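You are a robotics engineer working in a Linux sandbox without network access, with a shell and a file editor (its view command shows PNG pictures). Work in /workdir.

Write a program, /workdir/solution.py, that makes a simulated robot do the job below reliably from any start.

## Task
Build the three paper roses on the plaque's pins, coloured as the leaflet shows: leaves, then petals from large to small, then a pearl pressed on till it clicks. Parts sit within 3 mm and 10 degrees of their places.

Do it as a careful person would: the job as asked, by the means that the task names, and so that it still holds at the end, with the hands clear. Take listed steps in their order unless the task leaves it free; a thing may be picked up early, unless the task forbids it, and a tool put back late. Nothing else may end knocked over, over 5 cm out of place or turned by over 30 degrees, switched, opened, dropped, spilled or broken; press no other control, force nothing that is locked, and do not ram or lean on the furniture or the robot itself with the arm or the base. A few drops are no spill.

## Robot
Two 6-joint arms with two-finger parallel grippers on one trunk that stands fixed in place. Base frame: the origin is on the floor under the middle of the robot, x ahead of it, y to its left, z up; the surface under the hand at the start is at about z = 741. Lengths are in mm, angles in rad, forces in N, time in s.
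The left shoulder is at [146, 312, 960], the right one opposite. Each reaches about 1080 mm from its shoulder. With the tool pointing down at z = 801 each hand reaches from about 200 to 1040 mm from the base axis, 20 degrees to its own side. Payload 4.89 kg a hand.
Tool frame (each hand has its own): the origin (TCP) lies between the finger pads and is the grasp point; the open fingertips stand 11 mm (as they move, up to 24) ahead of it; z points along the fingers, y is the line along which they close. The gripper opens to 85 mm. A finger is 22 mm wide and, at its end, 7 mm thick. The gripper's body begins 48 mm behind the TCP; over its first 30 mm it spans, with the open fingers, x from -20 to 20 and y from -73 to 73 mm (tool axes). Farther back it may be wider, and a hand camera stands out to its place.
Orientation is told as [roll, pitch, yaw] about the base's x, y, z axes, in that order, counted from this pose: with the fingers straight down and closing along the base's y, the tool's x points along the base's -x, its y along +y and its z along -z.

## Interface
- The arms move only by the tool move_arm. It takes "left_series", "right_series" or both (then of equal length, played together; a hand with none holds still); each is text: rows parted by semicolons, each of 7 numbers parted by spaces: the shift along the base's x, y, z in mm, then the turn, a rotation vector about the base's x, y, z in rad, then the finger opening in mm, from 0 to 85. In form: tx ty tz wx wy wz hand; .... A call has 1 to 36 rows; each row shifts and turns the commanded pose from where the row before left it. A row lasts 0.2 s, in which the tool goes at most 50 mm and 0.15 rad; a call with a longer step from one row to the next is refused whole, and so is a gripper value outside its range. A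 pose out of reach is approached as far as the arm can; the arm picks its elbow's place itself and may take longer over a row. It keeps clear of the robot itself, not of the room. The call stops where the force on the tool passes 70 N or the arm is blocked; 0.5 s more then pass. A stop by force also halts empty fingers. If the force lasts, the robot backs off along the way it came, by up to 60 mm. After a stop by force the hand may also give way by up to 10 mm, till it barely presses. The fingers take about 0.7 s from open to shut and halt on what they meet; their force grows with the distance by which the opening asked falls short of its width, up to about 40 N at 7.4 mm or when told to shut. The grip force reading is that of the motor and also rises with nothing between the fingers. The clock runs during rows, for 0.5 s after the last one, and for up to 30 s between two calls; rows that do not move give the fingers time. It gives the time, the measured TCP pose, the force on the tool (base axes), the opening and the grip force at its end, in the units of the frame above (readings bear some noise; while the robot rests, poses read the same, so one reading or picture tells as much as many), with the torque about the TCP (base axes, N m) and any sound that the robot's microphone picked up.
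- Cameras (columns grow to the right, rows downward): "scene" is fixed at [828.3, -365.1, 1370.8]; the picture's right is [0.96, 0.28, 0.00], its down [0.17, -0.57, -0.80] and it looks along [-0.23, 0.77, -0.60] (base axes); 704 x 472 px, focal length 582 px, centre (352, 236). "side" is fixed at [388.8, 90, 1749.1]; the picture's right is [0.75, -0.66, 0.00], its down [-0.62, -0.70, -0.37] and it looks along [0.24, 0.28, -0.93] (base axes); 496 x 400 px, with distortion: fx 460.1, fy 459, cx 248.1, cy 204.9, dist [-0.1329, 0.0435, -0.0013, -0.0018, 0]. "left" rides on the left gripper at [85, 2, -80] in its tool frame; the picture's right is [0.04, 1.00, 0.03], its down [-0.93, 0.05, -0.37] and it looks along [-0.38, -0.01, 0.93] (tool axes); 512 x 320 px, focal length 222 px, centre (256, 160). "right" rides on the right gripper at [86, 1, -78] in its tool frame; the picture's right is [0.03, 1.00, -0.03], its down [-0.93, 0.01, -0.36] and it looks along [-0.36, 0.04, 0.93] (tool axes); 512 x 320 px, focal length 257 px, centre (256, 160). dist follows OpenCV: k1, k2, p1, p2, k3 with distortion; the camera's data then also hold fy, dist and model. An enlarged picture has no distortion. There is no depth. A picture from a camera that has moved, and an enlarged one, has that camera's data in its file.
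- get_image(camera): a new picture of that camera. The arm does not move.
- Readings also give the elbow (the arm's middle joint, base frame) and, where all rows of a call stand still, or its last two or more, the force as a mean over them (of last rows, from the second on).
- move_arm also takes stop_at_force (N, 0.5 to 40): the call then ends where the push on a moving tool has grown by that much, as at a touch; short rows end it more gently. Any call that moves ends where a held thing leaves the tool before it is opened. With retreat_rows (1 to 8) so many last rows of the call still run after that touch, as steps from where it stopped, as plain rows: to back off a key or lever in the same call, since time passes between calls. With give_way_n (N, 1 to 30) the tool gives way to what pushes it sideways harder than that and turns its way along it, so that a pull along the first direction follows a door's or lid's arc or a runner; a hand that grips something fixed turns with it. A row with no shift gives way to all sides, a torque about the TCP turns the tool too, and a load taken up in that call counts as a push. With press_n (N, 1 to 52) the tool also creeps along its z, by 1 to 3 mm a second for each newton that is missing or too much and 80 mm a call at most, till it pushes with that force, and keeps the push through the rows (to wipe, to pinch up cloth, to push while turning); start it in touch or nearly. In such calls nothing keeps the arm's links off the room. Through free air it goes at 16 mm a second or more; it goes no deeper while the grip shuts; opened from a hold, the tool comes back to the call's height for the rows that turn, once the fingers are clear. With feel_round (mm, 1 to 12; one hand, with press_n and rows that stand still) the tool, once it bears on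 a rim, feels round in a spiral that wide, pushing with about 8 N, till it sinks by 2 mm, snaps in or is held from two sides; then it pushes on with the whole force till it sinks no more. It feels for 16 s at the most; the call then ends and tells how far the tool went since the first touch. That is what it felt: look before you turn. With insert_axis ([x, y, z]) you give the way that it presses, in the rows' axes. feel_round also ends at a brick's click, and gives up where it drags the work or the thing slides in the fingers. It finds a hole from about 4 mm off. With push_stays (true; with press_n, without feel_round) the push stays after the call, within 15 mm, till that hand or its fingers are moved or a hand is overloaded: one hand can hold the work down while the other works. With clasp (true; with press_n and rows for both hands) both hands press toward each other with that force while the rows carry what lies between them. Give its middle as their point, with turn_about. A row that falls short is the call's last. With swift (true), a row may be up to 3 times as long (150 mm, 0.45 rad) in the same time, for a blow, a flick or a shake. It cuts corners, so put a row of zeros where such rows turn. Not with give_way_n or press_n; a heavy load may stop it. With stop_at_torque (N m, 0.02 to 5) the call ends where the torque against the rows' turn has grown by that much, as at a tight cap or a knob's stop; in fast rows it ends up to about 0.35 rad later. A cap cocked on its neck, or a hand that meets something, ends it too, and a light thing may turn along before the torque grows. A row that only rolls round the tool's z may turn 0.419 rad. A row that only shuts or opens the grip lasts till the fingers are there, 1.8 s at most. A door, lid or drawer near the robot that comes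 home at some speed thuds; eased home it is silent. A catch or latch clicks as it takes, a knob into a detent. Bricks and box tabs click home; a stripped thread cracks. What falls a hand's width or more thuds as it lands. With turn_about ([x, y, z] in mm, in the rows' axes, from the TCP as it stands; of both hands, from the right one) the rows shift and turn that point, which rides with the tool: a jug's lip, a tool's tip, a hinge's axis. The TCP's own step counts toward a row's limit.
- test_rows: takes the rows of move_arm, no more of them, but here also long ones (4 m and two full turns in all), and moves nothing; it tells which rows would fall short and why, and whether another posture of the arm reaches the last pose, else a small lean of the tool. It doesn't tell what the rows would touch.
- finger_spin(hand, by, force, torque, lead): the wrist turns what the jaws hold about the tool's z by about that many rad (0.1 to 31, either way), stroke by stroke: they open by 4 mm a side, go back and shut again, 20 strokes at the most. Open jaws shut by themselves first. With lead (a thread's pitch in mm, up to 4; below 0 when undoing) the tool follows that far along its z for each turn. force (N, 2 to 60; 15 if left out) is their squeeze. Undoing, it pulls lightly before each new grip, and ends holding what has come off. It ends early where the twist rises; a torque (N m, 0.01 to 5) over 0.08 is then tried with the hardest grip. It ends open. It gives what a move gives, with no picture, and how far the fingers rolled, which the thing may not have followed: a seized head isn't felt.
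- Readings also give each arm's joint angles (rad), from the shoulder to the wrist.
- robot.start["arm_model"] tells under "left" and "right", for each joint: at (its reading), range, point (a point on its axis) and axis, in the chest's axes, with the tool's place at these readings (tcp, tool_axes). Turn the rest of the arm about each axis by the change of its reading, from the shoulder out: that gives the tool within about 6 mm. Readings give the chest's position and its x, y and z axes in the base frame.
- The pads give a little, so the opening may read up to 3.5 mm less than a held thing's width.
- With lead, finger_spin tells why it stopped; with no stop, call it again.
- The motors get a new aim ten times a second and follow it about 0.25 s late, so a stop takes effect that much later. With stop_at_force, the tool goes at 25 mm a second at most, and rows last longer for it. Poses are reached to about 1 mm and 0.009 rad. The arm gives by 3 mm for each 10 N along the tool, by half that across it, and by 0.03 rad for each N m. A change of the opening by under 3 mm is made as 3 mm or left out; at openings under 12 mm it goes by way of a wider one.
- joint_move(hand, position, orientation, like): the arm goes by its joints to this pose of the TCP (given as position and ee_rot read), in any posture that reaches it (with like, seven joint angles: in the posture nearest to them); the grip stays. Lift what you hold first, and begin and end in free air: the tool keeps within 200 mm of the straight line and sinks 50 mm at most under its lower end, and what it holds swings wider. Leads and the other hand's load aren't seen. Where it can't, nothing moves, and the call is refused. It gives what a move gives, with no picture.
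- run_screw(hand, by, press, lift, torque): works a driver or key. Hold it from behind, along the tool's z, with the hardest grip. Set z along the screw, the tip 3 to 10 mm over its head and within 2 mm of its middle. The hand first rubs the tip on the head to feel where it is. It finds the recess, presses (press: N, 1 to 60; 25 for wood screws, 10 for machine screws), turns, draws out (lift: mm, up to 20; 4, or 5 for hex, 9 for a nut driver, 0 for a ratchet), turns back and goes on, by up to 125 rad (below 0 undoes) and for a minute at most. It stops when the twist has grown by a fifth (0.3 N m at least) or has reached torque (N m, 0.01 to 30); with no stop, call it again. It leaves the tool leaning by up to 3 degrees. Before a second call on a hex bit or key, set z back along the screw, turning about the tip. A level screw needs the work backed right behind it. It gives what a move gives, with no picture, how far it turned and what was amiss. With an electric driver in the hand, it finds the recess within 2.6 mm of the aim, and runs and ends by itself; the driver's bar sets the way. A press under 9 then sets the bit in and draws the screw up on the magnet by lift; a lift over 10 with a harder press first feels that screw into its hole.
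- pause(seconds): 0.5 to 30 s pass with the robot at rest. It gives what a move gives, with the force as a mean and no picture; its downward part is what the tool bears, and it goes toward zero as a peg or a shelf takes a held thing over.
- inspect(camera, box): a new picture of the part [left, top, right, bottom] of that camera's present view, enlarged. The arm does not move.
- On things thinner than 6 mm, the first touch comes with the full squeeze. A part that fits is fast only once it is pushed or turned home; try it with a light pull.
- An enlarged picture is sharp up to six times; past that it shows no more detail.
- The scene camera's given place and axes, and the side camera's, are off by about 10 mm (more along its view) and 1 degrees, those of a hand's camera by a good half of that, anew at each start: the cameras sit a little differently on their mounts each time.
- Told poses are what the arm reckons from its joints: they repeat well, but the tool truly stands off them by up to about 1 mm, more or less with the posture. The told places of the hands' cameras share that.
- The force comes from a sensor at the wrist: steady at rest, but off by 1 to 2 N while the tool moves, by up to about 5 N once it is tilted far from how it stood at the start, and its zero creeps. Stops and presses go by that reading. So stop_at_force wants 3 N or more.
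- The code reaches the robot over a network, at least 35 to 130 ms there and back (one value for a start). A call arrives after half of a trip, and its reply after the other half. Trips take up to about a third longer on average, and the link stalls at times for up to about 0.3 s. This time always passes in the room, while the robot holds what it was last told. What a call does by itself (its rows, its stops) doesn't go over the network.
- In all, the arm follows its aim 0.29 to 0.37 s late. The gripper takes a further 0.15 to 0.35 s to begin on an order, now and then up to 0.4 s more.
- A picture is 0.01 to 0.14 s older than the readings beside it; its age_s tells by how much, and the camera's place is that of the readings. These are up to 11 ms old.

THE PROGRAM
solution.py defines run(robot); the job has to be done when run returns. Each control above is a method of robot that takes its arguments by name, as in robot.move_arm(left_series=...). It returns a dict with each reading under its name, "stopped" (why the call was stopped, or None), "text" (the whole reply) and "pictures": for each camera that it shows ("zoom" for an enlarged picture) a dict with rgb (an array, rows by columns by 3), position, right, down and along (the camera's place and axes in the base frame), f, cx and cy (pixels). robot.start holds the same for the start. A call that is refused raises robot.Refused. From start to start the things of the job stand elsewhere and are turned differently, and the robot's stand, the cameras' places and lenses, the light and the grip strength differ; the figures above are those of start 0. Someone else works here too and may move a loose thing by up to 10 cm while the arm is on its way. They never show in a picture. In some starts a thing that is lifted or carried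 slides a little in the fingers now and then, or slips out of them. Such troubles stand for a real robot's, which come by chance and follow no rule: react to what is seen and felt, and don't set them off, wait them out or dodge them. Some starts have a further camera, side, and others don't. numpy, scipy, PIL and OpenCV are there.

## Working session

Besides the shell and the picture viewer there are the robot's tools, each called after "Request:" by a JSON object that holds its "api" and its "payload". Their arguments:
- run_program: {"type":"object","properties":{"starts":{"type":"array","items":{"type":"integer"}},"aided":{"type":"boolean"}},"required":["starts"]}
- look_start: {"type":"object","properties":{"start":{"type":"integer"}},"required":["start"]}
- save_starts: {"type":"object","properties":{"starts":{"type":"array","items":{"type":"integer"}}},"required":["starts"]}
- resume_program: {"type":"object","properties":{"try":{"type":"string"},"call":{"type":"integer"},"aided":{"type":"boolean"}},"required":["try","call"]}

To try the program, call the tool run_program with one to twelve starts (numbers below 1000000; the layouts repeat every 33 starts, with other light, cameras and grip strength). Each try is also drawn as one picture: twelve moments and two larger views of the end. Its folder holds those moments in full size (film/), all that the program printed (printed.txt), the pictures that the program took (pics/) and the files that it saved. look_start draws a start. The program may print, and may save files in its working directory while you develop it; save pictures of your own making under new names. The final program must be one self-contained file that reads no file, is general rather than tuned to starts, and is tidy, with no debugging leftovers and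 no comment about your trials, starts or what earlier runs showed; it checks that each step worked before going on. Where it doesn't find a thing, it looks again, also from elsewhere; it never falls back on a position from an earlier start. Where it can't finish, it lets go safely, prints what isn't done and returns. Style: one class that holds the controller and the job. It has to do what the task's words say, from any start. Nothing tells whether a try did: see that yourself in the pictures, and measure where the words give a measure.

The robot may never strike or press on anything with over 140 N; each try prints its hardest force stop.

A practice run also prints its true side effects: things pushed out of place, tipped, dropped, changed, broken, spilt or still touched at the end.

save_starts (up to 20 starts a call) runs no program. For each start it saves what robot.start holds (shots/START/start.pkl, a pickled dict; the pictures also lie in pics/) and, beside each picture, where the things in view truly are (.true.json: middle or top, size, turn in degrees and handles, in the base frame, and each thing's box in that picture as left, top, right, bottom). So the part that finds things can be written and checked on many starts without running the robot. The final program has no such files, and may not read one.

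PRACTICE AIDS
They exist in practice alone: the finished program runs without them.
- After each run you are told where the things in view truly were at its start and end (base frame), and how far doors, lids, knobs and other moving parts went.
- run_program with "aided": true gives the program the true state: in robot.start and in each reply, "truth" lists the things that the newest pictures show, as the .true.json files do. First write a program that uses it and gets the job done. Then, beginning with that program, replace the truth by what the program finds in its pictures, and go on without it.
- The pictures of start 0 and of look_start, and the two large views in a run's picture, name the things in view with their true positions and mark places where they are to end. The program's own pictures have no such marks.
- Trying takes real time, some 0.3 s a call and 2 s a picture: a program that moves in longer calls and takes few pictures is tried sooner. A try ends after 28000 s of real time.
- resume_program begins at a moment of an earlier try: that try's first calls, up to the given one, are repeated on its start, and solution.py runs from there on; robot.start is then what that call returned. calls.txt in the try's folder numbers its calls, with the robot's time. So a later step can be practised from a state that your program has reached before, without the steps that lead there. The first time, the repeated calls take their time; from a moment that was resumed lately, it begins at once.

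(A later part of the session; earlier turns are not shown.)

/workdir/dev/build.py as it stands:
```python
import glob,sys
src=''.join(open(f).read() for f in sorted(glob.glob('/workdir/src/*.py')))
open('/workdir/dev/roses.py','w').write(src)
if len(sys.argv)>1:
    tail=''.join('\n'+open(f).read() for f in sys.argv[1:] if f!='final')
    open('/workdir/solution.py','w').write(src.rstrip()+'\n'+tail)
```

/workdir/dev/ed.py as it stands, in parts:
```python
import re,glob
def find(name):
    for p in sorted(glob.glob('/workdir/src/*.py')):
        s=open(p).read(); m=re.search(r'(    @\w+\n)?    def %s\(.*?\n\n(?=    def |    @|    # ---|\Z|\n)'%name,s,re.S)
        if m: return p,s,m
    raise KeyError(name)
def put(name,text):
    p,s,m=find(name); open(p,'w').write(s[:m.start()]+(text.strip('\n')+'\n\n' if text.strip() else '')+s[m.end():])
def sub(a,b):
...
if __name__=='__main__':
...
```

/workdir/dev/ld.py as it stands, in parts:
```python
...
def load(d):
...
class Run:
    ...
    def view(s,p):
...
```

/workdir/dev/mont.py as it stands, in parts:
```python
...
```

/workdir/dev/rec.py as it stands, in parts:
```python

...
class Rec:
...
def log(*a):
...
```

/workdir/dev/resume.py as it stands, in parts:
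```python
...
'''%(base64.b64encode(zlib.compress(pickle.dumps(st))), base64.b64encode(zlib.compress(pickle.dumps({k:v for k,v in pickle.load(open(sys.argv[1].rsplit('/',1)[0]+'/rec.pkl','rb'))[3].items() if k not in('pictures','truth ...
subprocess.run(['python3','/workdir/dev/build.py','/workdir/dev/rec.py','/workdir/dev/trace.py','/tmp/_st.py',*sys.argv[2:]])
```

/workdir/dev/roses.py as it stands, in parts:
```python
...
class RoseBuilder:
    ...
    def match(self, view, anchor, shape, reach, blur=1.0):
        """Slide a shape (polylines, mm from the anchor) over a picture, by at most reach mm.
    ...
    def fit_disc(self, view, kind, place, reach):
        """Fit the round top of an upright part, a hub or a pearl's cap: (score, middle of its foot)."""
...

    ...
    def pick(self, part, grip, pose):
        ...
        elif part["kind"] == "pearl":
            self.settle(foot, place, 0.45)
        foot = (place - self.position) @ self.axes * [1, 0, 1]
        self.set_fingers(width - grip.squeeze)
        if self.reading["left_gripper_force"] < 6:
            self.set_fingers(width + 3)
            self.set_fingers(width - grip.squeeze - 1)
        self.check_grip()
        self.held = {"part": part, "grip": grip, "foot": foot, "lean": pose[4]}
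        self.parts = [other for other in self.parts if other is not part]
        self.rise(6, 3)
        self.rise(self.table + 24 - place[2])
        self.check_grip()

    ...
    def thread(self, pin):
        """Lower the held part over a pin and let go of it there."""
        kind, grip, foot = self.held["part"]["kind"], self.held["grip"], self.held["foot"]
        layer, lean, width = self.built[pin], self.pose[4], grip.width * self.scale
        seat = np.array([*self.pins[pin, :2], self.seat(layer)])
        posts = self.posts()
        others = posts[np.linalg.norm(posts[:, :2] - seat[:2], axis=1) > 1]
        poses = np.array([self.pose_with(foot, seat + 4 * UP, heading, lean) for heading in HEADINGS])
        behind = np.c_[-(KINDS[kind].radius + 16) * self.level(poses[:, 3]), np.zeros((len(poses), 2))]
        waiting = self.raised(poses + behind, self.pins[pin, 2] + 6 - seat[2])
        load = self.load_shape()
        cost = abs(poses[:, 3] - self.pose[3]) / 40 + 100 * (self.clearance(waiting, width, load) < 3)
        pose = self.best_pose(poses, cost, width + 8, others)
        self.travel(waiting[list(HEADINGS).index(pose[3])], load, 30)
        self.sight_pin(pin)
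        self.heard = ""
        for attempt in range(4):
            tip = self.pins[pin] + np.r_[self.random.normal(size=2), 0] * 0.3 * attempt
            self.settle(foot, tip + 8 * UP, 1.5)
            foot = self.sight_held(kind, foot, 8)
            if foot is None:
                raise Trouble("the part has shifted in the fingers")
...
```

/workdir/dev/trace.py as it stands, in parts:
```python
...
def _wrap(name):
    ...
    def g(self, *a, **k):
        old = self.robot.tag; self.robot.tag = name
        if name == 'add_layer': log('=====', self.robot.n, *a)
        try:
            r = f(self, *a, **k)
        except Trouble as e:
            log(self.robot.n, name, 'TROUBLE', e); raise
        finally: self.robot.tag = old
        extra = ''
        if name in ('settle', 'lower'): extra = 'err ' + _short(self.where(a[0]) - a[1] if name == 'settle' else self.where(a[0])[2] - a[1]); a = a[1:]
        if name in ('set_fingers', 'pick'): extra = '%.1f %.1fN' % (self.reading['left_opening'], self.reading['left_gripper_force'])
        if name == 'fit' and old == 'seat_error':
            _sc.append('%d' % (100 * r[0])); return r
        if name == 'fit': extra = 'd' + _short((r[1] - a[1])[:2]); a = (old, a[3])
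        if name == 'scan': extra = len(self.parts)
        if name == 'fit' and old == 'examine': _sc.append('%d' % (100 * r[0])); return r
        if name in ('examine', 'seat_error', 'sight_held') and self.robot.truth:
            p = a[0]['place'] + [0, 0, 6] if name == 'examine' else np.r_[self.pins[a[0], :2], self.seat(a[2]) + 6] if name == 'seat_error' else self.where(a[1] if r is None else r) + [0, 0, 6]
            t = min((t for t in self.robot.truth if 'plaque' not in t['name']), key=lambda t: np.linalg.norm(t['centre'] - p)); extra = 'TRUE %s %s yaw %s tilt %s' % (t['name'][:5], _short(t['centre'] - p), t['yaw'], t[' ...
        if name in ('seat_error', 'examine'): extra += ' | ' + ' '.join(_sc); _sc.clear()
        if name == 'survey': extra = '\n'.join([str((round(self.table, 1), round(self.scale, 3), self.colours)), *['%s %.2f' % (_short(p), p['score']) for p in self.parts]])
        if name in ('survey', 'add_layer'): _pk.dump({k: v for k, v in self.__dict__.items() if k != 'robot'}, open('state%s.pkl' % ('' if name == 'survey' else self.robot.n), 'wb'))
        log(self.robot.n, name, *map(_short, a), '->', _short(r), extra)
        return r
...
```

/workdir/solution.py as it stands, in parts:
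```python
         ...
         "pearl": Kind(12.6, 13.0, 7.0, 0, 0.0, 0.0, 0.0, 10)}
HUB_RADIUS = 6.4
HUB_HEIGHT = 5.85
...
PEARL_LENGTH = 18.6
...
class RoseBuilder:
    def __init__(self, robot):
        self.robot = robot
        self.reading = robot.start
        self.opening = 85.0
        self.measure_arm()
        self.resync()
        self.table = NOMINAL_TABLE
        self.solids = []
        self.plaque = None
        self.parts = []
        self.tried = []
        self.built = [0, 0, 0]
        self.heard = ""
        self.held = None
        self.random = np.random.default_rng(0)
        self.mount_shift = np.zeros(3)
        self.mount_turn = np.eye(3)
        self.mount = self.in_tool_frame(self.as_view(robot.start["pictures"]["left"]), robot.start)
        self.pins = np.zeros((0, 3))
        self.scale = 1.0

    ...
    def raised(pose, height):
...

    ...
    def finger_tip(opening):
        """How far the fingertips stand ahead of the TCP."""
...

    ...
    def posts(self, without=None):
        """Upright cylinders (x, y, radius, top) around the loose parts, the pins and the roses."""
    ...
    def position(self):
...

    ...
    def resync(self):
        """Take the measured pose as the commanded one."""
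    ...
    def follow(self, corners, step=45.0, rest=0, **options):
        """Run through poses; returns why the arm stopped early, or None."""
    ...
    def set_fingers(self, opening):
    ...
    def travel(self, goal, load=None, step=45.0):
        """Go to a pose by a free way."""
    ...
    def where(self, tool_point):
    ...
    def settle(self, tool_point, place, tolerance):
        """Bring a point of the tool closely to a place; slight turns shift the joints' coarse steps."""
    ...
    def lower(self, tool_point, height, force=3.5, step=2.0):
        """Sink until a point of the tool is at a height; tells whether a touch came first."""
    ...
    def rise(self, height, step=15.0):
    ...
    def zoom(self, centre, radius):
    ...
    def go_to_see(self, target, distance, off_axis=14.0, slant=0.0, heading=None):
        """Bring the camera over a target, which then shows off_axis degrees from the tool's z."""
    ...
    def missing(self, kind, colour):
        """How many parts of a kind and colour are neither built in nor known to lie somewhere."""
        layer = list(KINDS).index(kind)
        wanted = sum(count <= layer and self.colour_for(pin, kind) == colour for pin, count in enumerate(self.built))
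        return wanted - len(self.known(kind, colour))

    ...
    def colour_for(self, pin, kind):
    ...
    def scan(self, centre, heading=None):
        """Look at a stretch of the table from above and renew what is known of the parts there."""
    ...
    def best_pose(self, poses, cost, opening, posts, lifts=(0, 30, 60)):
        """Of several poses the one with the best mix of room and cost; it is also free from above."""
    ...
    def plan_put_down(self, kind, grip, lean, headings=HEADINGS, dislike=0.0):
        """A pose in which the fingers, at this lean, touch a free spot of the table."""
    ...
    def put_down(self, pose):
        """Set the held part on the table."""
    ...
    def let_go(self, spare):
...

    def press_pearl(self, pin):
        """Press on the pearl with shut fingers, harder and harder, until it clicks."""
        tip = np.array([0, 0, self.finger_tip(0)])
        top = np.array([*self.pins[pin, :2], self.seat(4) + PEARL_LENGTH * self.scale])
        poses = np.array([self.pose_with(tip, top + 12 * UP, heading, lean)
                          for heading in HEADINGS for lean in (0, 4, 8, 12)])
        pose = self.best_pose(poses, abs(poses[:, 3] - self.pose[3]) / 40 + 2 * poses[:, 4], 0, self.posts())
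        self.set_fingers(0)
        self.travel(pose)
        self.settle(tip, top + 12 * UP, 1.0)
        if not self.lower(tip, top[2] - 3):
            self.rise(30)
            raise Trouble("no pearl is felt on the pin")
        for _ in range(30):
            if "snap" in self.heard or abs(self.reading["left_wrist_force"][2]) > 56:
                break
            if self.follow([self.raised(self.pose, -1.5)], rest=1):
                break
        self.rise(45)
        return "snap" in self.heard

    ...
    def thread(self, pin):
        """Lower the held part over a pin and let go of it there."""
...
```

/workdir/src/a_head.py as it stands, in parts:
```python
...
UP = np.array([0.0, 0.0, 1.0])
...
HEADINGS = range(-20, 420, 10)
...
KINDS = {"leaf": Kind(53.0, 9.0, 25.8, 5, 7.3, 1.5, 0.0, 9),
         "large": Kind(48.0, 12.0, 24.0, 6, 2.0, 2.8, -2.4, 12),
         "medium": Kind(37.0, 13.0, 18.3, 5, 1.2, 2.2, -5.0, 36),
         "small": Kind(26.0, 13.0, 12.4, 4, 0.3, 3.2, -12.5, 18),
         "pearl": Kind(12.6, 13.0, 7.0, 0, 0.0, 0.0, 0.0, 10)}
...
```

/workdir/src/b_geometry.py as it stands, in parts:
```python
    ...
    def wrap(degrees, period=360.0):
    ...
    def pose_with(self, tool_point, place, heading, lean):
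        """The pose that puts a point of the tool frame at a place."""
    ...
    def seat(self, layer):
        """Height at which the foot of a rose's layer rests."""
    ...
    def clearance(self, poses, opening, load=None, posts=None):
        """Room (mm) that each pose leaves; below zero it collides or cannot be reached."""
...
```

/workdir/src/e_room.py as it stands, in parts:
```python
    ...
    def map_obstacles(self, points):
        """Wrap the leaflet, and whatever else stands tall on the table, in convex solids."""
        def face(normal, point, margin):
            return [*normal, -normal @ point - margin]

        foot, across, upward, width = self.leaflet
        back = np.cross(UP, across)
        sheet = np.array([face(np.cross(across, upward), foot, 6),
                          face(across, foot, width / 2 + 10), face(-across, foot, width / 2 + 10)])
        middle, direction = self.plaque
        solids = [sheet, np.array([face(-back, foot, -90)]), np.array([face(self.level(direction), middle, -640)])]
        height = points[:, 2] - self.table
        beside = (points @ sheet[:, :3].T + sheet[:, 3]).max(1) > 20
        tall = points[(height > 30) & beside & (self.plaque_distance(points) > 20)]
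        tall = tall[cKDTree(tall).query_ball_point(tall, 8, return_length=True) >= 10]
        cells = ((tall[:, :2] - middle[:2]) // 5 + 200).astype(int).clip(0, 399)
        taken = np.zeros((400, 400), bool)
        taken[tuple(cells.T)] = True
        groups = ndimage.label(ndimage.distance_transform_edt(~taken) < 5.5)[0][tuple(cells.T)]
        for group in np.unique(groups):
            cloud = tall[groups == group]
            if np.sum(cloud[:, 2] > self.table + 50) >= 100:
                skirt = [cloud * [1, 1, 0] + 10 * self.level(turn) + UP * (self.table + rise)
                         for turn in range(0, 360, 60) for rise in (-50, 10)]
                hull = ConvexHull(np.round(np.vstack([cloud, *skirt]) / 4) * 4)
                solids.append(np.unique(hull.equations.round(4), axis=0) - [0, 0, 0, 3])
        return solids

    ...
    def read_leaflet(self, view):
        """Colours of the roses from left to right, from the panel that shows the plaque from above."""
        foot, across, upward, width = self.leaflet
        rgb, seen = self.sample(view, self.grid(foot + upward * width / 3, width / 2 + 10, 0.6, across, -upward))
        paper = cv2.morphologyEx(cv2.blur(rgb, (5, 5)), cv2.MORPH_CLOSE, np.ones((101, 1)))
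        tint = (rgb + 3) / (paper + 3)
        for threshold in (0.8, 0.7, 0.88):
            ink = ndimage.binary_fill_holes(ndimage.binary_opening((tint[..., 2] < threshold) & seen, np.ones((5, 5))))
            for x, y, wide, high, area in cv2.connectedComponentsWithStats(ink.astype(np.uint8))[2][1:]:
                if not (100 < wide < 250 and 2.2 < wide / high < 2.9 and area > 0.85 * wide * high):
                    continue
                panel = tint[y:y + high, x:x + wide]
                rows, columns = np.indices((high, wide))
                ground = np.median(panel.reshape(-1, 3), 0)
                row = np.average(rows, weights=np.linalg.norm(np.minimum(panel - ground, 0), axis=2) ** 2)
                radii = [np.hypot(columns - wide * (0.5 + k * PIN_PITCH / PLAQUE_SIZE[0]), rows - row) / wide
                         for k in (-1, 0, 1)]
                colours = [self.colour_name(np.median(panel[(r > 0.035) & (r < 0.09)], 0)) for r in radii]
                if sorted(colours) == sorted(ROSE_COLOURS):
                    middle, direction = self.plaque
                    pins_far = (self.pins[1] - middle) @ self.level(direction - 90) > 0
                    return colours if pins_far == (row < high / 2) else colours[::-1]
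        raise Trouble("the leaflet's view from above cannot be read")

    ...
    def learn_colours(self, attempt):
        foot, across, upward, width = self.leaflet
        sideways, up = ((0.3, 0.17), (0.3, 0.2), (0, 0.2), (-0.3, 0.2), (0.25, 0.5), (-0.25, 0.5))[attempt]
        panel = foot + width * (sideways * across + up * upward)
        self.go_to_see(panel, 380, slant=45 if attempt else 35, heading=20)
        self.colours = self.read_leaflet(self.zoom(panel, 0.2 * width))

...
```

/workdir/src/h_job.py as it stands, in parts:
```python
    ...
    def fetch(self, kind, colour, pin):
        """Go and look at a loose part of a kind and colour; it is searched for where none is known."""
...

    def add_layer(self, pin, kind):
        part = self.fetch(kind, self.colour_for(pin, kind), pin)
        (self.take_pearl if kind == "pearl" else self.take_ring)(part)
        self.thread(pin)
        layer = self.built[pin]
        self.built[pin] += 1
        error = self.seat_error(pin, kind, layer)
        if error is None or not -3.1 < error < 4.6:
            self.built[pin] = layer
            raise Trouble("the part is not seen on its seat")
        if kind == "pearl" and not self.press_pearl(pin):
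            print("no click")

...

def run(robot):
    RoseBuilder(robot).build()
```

View /tmp/m.png

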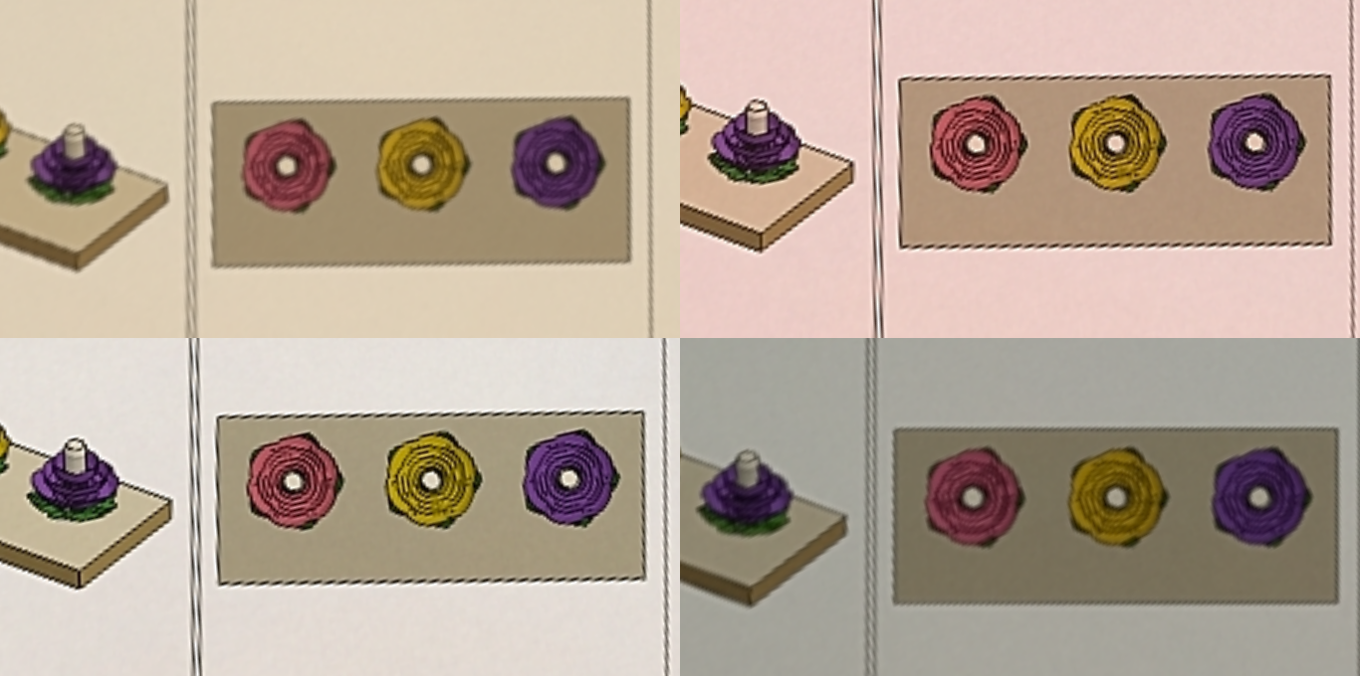

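```bash
cd /workdir && ls shots/0 shots/0/pics; cat > dev/tr.py <<'E'
import json,glob,numpy as np
def truth(s):
    T={}
    for f in glob.glob('/workdir/shots/%d/pics/*.true.json'%s):
        j=json.load(open(f)); j=j if isinstance(j,list) else j.get('things',j)
        for t in j: T[(t['name'],tuple(t['centre']))]=t
    return list(T.values())
E
python3 - <<'E'
import sys; sys.path.insert(0,'/workdir/dev')
from tr import *
for s in (1,34,3,36):
    print(s,sorted([(int(t['centre'][0]),int(t['centre'][1]),t['name'][:4]) for t in truth(s) if any(k in t['name'] for k in ('ring','cup','pearl','plaque','rose leaflet'))]))
E
```

```text
shots/0:
pics
start.pkl

shots/0/pics:
000_left.json
000_left.png
000_left.true.json
000_right.json
000_right.png
000_right.true.json
000_scene.json
000_scene.png
000_scene.true.json
000_side.json
000_side.png
000_side.true.json
1 [(485, 194, 'smal'), (540, 288, 'larg'), (547, -14, 'medi'), (552, 150, 'medi'), (599, 236, 'medi'), (646, 48, 'leaf'), (678, 459, 'leaf'), (751, -16, 'larg'), (808, 275, 'larg'), (813, 157, 'pear'), (845, 77, 'pear'), (854, 368, 'smal'), (867, 154, 'smal'), (877, -17, 'leaf'), (897, 254, 'pear')]
34 [(485, 194, 'smal'), (540, 288, 'larg'), (547, -14, 'medi'), (552, 150, 'medi'), (599, 236, 'medi'), (646, 48, 'leaf'), (678, 459, 'leaf'), (704, 234, 'door'), (751, -16, 'larg'), (808, 275, 'larg'), (813, 157, 'pear'), (845, 77, 'pear'), (854, 368, 'smal'), (867, 154, 'smal'), (877, -17, 'leaf'), (897, 254, 'pear')]
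3 [(359, 439, 'leaf'), (397, 169, 'smal'), (405, 283, 'leaf'), (443, 398, 'larg'), (511, 463, 'smal'), (532, 66, 'pear'), (584, 549, 'leaf'), (617, 34, 'medi'), (671, 534, 'medi'), (708, 299, 'larg'), (709, 62, 'pear'), (718, 468, 'medi'), (725, 186, 'smal'), (787, 300, 'larg'), (791, 168, 'pear')]
36 [(359, 439, 'leaf'), (397, 169, 'smal'), (405, 283, 'leaf'), (443, 398, 'larg'), (511, 463, 'smal'), (532, 66, 'pear'), (584, 549, 'leaf'), (617, 34, 'medi'), (671, 534, 'medi'), (708, 299, 'larg'), (709, 62, 'pear'), (718, 468, 'medi'), (725, 186, 'smal'), (787, 300, 'larg'), (791, 168, 'pear')]
```

```bash
cd /workdir && grep -h -A12 "=====.* pearl" runs/027_start8/log.txt | head -5; grep -h -E "seat_error|press_pearl|snap" runs/027_start{7,8}/log.txt | cut -c1-170 | tail -44; cat runs/027_start8/calls.txt | tail -25 | cut -c1-150
```

```text
===== 390 0 pearl
392 scan [570.0 516.1 735.6] 70 -> None 4
393 examine {pearl white [569.6 515.1 735.6] 206.00} -> True TRUE pearl [-0.6 0.9 0.4] yaw 26.0 tilt 88 | 35 71 82
393 choose_grip {pearl white [569.6 515.1 735.6] 206.00} G13/12 arr arr -> [561.0 508.9 760.5 36.0 44.0] 
395 examine {pearl white [568.8 515.8 735.6] 206.00} -> True TRUE pearl [0.2 0.2 0.4] yaw 26.0 tilt 88 | 34 65 81
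126 seat_error 0 leaf 0 -> 0.00 TRUE leaf  [0.4 -0.3 -1.0] yaw 8.0 tilt 0 | 13 14 29 56 57 55 12 10 10 9 6 4 3 4 6 6 6 8 14 13 9 5 2 4 3
152 seat_error 1 leaf 0 -> 1.50 TRUE leaf  [-0.2 0.7 -1.0] yaw 117.0 tilt 0 | 18 18 25 62 62 62 17 12 13 12 9 4 2 3 6 6 6 9 12 11 6 3 6 12 13
177 seat_error 2 leaf 0 -> 0.00 TRUE leaf  [-0.4 0.1 -1.0] yaw -153.0 tilt 0 | 13 13 41 61 62 39 10 9 8 8 6 4 4 5 6 6 7 11 16 15 7 4 3 4 -1
201 seat_error 0 large 1 -> 0.00 TRUE large [0.3 0.6 0.2] yaw -4.0 tilt 0 | 18 18 28 65 67 65 11 11 13 13 10 6 4 11 13 13 5 -1 1 2 2
224 seat_error 1 large 1 -> 0.00 TRUE large [-0.1 0.5 0.2] yaw -137.0 tilt 0 | 18 18 30 64 67 65 12 8 11 10 10 6 5 10 15 15 11 0 5 7 6
255 seat_error 2 large 1 -> 0.00 TRUE large [0.4 0.5 0.2] yaw 141.0 tilt 0 | 16 18 18 50 67 67 43 8 9 10 10 8 5 8 12 11 11 0 0 4 4
281 seat_error 0 medium 2 -> 0.00 TRUE mediu [0.3 0.2 0.4] yaw -92.0 tilt 0 | 16 16 28 69 72 71 15 9 10 10 15 14 13 4 0 3 4
306 seat_error 1 medium 2 -> 1.50 TRUE mediu [0.9 -0.4 0.4] yaw -172.0 tilt 0 | 12 14 21 69 73 73 20 11 12 12 15 15 15 5 0 6 5
329 seat_error 2 medium 2 -> 0.00 TRUE mediu [0.3 0.5 0.4] yaw 62.0 tilt 0 | 16 16 26 73 74 71 18 12 11 10 12 12 12 3 0 2 3
351 seat_error 0 small 3 -> 0.00 TRUE small [0.2 0.5 0.5] yaw -45.0 tilt 0 | 13 13 37 79 82 79 21 19 18 14 11 8 3
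379 seat_error 1 small 3 -> 0.00 TRUE small [0.7 0.5 0.5] yaw -167.0 tilt 0 | 11 12 25 75 79 77 22 22 21 14 13 9 4
406 seat_error 2 small 3 -> 0.00 TRUE small [0.3 0.6 0.5] yaw -100.0 tilt 0 | 18 15 23 76 80 76 21 19 17 16 15 7 0
471 seat_error 0 pearl 4 -> 1.50 TRUE pearl [0.3 0.2 4.7] yaw 98.0 tilt 0 | 24 24 25 16 59 66 65 20 15
479    !!  ['heard: snap'] [-1.1, -0.6, 13.1] 0.0
480 press_pearl 0 -> True 
552 seat_error 1 pearl 4 -> 1.50 TRUE pearl [-0.3 0.3 4.7] yaw 47.0 tilt 0 | 23 23 21 25 69 70 69 14 14
565    !!  ['heard: snap'] [-3.4, -0.6, 24.3] 0.0
566 press_pearl 1 -> True 
609 seat_error 2 pearl 4 -> 1.50 TRUE pearl [0.1 -0.7 4.7] yaw 72.0 tilt 0 | 21 22 25 27 72 73 45 12 11
618    !!  ['heard: snap'] [-1.4, -0.3, 12.8] 0.0
619 press_pearl 2 -> True 
118 seat_error 0 leaf 0 -> 0.00 TRUE leaf  [-0.9 -0.2 -1.3] yaw 173.0 tilt 0 | 16 24 59 62 62 19 9 9 9 9 5 2 2 4 4 4 4 10 14 13 9 0 4 3 4
150 seat_error 1 leaf 0 -> 0.00 TRUE leaf  [0.5 0.6 -1.3] yaw 45.0 tilt 0 | 16 17 25 62 62 61 15 8 9 9 9 5 3 4 5 4 5 14 14 14 11 3 5 13 13
173 seat_error 2 leaf 0 -> 0.00 TRUE leaf  [-0.8 -0.4 -1.3] yaw -53.0 tilt 0 | 19 19 48 56 58 37 8 8 8 8 7 3 2 4 6 6 8 12 13 14 12 3 5 8 7
197 seat_error 0 large 1 -> 0.00 TRUE large [-0.4 0.7 -0.2] yaw 19.0 tilt 0 | 15 16 32 66 68 68 13 7 9 9 8 7 4 7 14 13 12 0 0 6 6
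229 seat_error 1 large 1 -> 0.00 TRUE large [0.7 0.5 -0.2] yaw -137.0 tilt 0 | 9 11 33 56 57 37 8 8 10 10 9 6 6 8 17 17 11 0 0 5 6
252 seat_error 2 large 1 -> 0.00 TRUE large [-1.1 0.5 -0.2] yaw 133.0 tilt 0 | 15 15 53 68 69 23 8 10 9 9 7 5 5 13 13 13 2 0 3 3 5
275 seat_error 0 medium 2 -> -1.50 TRUE mediu [-0.1 -0.5 -0.1] yaw -163.0 tilt 0 | 14 25 64 72 72 20 11 11 11 13 16 16 13 2 0 4 4
297 seat_error 1 medium 2 -> 0.00 TRUE mediu [0.3 0.7 -0.1] yaw 151.0 tilt 0 | 12 12 39 70 73 66 13 12 11 11 15 15 15 4 0 5 5
320 seat_error 2 medium 2 -> 0.00 TRUE mediu [-0.0 -0.3 -0.1] yaw 177.0 tilt 0 | 14 15 37 71 73 40 12 10 9 10 13 13 11 2 0 4 4
342 seat_error 0 small 3 -> 0.00 TRUE small [-0.2 0.7 0.0] yaw -26.0 tilt 0 | 20 14 15 51 79 78 34 21 20 15 15 8 5
368 seat_error 1 small 3 -> -1.50 TRUE small [0.3 0.6 0.0] yaw -26.0 tilt 0 | 8 14 35 80 72 24 21 21 18 17 8 3 4
390 seat_error 2 small 3 -> 0.00 TRUE small [0.1 0.5 0.0] yaw -118.0 tilt 0 | 10 13 40 79 80 41 17 17 16 15 10 5 7
435 seat_error 0 pearl 4 -> 0.00 TRUE pearl [-0.4 0.5 4.2] yaw 67.0 tilt 0 | 23 23 23 48 87 85 38 12 11
446    !!  ['heard: snap'] [-2.9, -0.5, 20.7] 0.0
447 press_pearl 0 -> True 
489 seat_error 1 pearl 4 -> 0.00 TRUE pearl [0.2 0.6 4.2] yaw 73.0 tilt 0 | 21 21 16 23 83 82 71 15 10
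496    !!  ['heard: snap'] [-1.8, 0.7, 11.9] 0.0
497 press_pearl 1 -> True 
543 seat_error 2 pearl 4 -> 0.00 TRUE pearl [-0.2 0.6 4.2] yaw 93.0 tilt 0 | 21 21 11 38 85 85 43 14 15
553    !!  ['heard: snap'] [-3.5, -0.4, 17.7] 0.0
554 press_pearl 2 -> True 
531 772.9 s move_arm
532 773.0 s inspect
533 774.4 s move_arm
534 774.5 s inspect
535 775.7 s move_arm
536 776.8 s move_arm
537 777.9 s move_arm
538 780.7 s move_arm
539 781.6 s move_arm
540 783.0 s move_arm
541 784.3 s move_arm
542 785.9 s move_arm
543 786.0 s inspect
544 788.2 s move_arm
545 790.3 s move_arm
546 792.7 s move_arm
547 793.9 s move_arm
548 795.0 s move_arm
549 796.1 s move_arm
550 797.3 s move_arm
551 798.4 s move_arm
552 799.5 s move_arm
553 800.7 s move_arm
554 802.0 s move_arm
555 803.6 s move_arm
```

```bash
cd /workdir && cat > /tmp/e.py <<'E'
import sys; sys.path.insert(0,'/workdir/dev')
from ed import *
sub('''face(across, foot, width / 2 + 10), face(-across, foot, width / 2 + 10)])''','''face(across, foot, width / 2), face(-across, foot, width / 2 - 3)])''')
sub('''        """Colours of the roses from left to right, from the panel that shows the plaque from above."""
''','''        """From the plaque's picture from above: the pins' colours, and where the petals point."""
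''')
sub('''                    return colours if pins_far == (row < high / 2) else colours[::-1]
''','''                    same_way = pins_far == (row < high / 2)
                    return (colours, direction - 180) if same_way else (colours[::-1], direction)
''')
sub('''self.colours = self.read_leaflet(''','''self.colours, self.rose_turn = self.read_leaflet(''')
sub('''        self.held = {"part": part, "grip": grip, "foot": foot, "lean": pose[4]}''','''        self.held = {"part": part, "grip": grip, "foot": foot, "heading": pose[3], "lean": pose[4]}''')
sub('''        poses = np.array([self.pose_with(foot, seat + 4 * UP, heading, lean) for heading in HEADINGS])
''','''        headings, askew = np.arange(-24.0, 420, 6), 0
        if kind != "pearl":
            as_drawn = self.held["heading"] + self.rose_turn - self.held["part"]["turn"]
            headings += as_drawn % 6
            askew = abs(self.wrap(headings - as_drawn, 360 / KINDS[kind].petals))
        poses = np.array([self.pose_with(foot, seat + 4 * UP, heading, lean) for heading in headings])
''')
sub('''        cost = abs(poses[:, 3] - self.pose[3]) / 40 + 100 * (self.clearance(waiting, width, load) < 3)
''','''        cost = abs(headings - self.pose[3]) / 40 + 1.5 * askew + 200 * (self.clearance(waiting, width, load) < 3)
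''')
sub('''waiting[list(HEADINGS).index(pose[3])]''','''waiting[list(headings).index(pose[3])]''')
E
python3 /tmp/e.py; python3 dev/build.py; cat > /tmp/t3.py <<'E'
import sys; sys.path.insert(0,'/workdir/dev')
from ld import *
import re
names=list(KINDS)
for d in sorted(glob.glob('/workdir/runs/027*')):
    R=Run(d); b=R.b; b.__dict__.update(pickle.load(open(d+'/state.pkl','rb'))); out=[]
    for l in open(d+'/log.txt'):
        m=re.match(r'(\d+) seat_error (\d) (\w+) (\d)',l)
        if not m or int(m[4])not in (0,2,3): continue
        n,pin,layer=int(m[1]),int(m[2]),int(m[4])+1
        b.__dict__.update(pickle.load(open(d+'/state%d.pkl'%n,'rb')))
        v=R.view([p for p in R.pics if p[5]==n][0]); seat=np.r_[b.pins[pin,:2],b.seat(layer)]
        s,e=max((b.fit_disc(v,names[layer],seat+e*UP,1.0)[0],e) for e in np.arange(-6,b.pins[pin,2]-seat[2],1.5))
        out.append('%s%d@%.0f'%(names[layer][0],s*100,e))
    print(' '.join(out))
E
time python3 /tmp/t3.py
```

```text
l55@-6 l58@-6 l57@-6 s67@-6 s64@-4 s68@-6 p12@3 p13@3
l58@-6 l59@-6 l58@-6 s59@-6 s71@-4 s64@-6 p12@3 p12@3 p12@6
l59@-6 l61@-4 l64@-6 s68@-6 s72@-6 s71@-4 p13@4 p9@0 p13@6
l57@-4 l63@-4 l62@-6 s72@-4 s73@-4 s74@-6 p18@6 p14@6 p19@3
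l62@-6 l62@-6 l58@-6 s72@-6 s73@-6 s73@-6 p19@6 p11@4 p15@4
l62@-6 l60@-4 l61@-4 s68@-6 s71@-6 s65@-4 p9@3 p15@4 p9@8
real	0m51.076s
user	0m50.888s
sys	0m0.278s
```

```bash
cd /workdir && cat > /tmp/e.py <<'E'
import sys; sys.path.insert(0,'/workdir/dev')
from ed import *
put('seat_error','''
    def seat_error(self, pin, layer, heading=None):
        """Look from the side how far a layer lies above its seat; None if it is not on the pin."""
        seat = np.array([*self.pins[pin, :2], self.seat(layer)])
        self.go_to_see(seat + 10 * UP, 210, off_axis=12, slant=30, heading=heading)
        view = self.zoom(seat + 12 * UP, 22)
        errors = np.arange(-9, self.pins[pin, 2] - seat[2], 1.5)
        scores = np.array([self.fit_disc(view, LAYERS[layer], seat + error * UP, 1.0)[0] for error in errors])
        if scores.max() < 0.33:
            return None
        error = np.average(errors, weights=(scores - 0.7 * scores.max()).clip(0))
        return error if error > -HUB_HEIGHT / 2 else None

    def seated(self, pin, layer):
        """Whether a layer is seen on its seat; one that hangs higher on the pin is nudged down."""
        for turn in (0, 60, -120):
            error = self.seat_error(pin, layer, self.pose[3] + turn)
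            if error is not None and error < 3.5:
                return True
            if error is not None:
                self.touch_rose(pin, layer)
                self.rise(45)
        return False

    def touch_rose(self, pin, layer):
        """Come down lightly on a layer with the fingertips; tells whether it was felt."""
        opening = 0 if LAYERS[layer] == "pearl" else 8
        tip = np.array([0, 0, self.finger_tip(opening)])
        above = self.pins[pin] + (PEARL_LENGTH + 6) * UP
        poses = np.array([self.pose_with(tip, above, heading, lean)
                          for heading in HEADINGS for lean in (0, 4, 8, 12)])
        cost = abs(poses[:, 3] - self.pose[3]) / 40 + 2 * poses[:, 4]
        pose = self.best_pose(poses, cost, opening, self.posts())
        self.set_fingers(opening)
        self.travel(pose)
        self.settle(tip, above, 1.0)
        return self.lower(tip, self.seat(layer) + (HUB_HEIGHT if opening else PEARL_LENGTH - 4))
''')
put('press_pearl','''
    def press_pearl(self, pin):
        """Press on the pearl with shut fingers, harder and harder; tells whether it has clicked."""
        felt = self.touch_rose(pin, LAYERS.index("pearl"))
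        for _ in range(30 if felt else 0):
            if "snap" in self.heard or abs(self.reading["left_wrist_force"][2]) > 56:
                break
            if self.follow([self.raised(self.pose, -1.5)], rest=1):
                break
        self.rise(45)
        return "snap" in self.heard
''')
sub('''HUB_RADIUS = 6.4''','''LAYERS = list(KINDS)
HUB_RADIUS = 6.4''')
sub("layer = list(KINDS).index(kind)","layer = LAYERS.index(kind)")
s=open('/workdir/src/h_job.py').read()
s=s[:s.index('    def add_layer')]+'''    def add_layer(self, pin):
        """One attempt at a rose's next layer; a look at the pin decides whether it has worked."""
        layer = self.built[pin]
        kind = LAYERS[layer]
        try:
            part = self.fetch(kind, self.colour_for(pin, kind), pin)
            (self.take_pearl if kind == "pearl" else self.take_ring)(part)
            self.thread(pin)
        except Trouble as trouble:
            print(f"{self.colours[pin]} rose, {kind}: {trouble}")
            self.recover()
        if self.seated(pin, layer):
            self.built[pin] += 1
            self.clicked[pin] = kind == "pearl" and any(self.press_pearl(pin) for _ in range(3))

    def recover(self):
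        """Empty the hand, bring it clear of the work and look what lies there now."""
        self.empty_hand()
        self.scan(self.position)

    def empty_hand(self):
        if self.held and self.reading["left_gripper_force"] > 2.5:
            self.rise(max(5, self.pins[0, 2] + 8 - self.where(self.held["foot"])[2]), 5)
            self.put_down(self.plan_put_down(self.held["part"]["kind"], self.held["grip"], self.held["lean"]))
        else:
            self.let_go(4)
            self.rise(max(0, self.table + 95 - self.position[2]))

    def build_layer(self, layer, attempts):
        for pin in range(3):
            for _ in range(attempts):
                if self.built[pin] == layer:
                    self.attempt(self.add_layer, pin)

    def attempt(self, step, *arguments):
        """Run a step; tells whether it got through."""
        try:
            step(*arguments)
            return True
        except (Trouble, self.robot.Refused) as trouble:
            print(f"trouble: {trouble}")
            self.resync()
            return False

    def build(self):
        if self.attempt(self.survey):
            for attempts in (5, 3):
                for layer in range(len(LAYERS)):
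                    self.build_layer(layer, attempts)
            self.attempt(self.empty_hand)
            self.attempt(self.go_to_see, self.plaque[0], 360)
        for name, count, clicked in zip(("left", "middle", "right"), self.built, self.clicked):
            if not clicked:
                lacking = ", ".join(LAYERS[count:]) or "the pearl's click"
                print(f"not done: the {name} rose lacks: {lacking}")
        if all(self.clicked):
            print("all three roses are built")


def run(robot):
    RoseBuilder(robot).build()
'''
open('/workdir/src/h_job.py','w').write(s)
sub('''        self.built = [0, 0, 0]
''','''        self.built = [0, 0, 0]
        self.clicked = [False, False, False]
''')
sub('''        self.plaque = None
        self.parts = []''','''        self.plaque = None
        self.leaflet = None
        self.colours = None
        self.rose_turn = None
        self.white = None
        self.parts = []''')
t=open('/workdir/dev/trace.py').read()
t=t.replace("self.seat(a[2]) + 6","self.seat(a[1]) + 6").replace("if name == 'add_layer': log('=====', self.robot.n, *a)","if name == 'add_layer': log('=====', self.robot.n, *a, LAYERS[self.built[a[0]]])")
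t=t.replace("def run(robot):\n    RoseBuilder(Rec(robot)).build()","""def run(robot):
    b = RoseBuilder(Rec(robot)); b.build()
    if b.robot.truth and b.plaque:
        b.zoom(b.plaque[0], 130); T = b.robot.truth; P = [t for t in T if 'plaque' in t['name']]
        if P:
            print('spin', [int(b.wrap(t['yaw'] - P[0]['yaw'], 360 / KINDS[k].petals)) for k in LAYERS[:4] for t in T if t['name'].startswith(k)], 'tilt', max(t['tilt'] for t in T if t['name'].split()[0] in LAYERS))""")
open('/workdir/dev/trace.py','w').write(t)
E
python3 /tmp/e.py; python3 dev/build.py dev/rec.py dev/trace.py; python3 -m pyflakes solution.py 2>&1 | head; python3 -c "import solution"
```

```text
python3.13: No module named pyflakes
```

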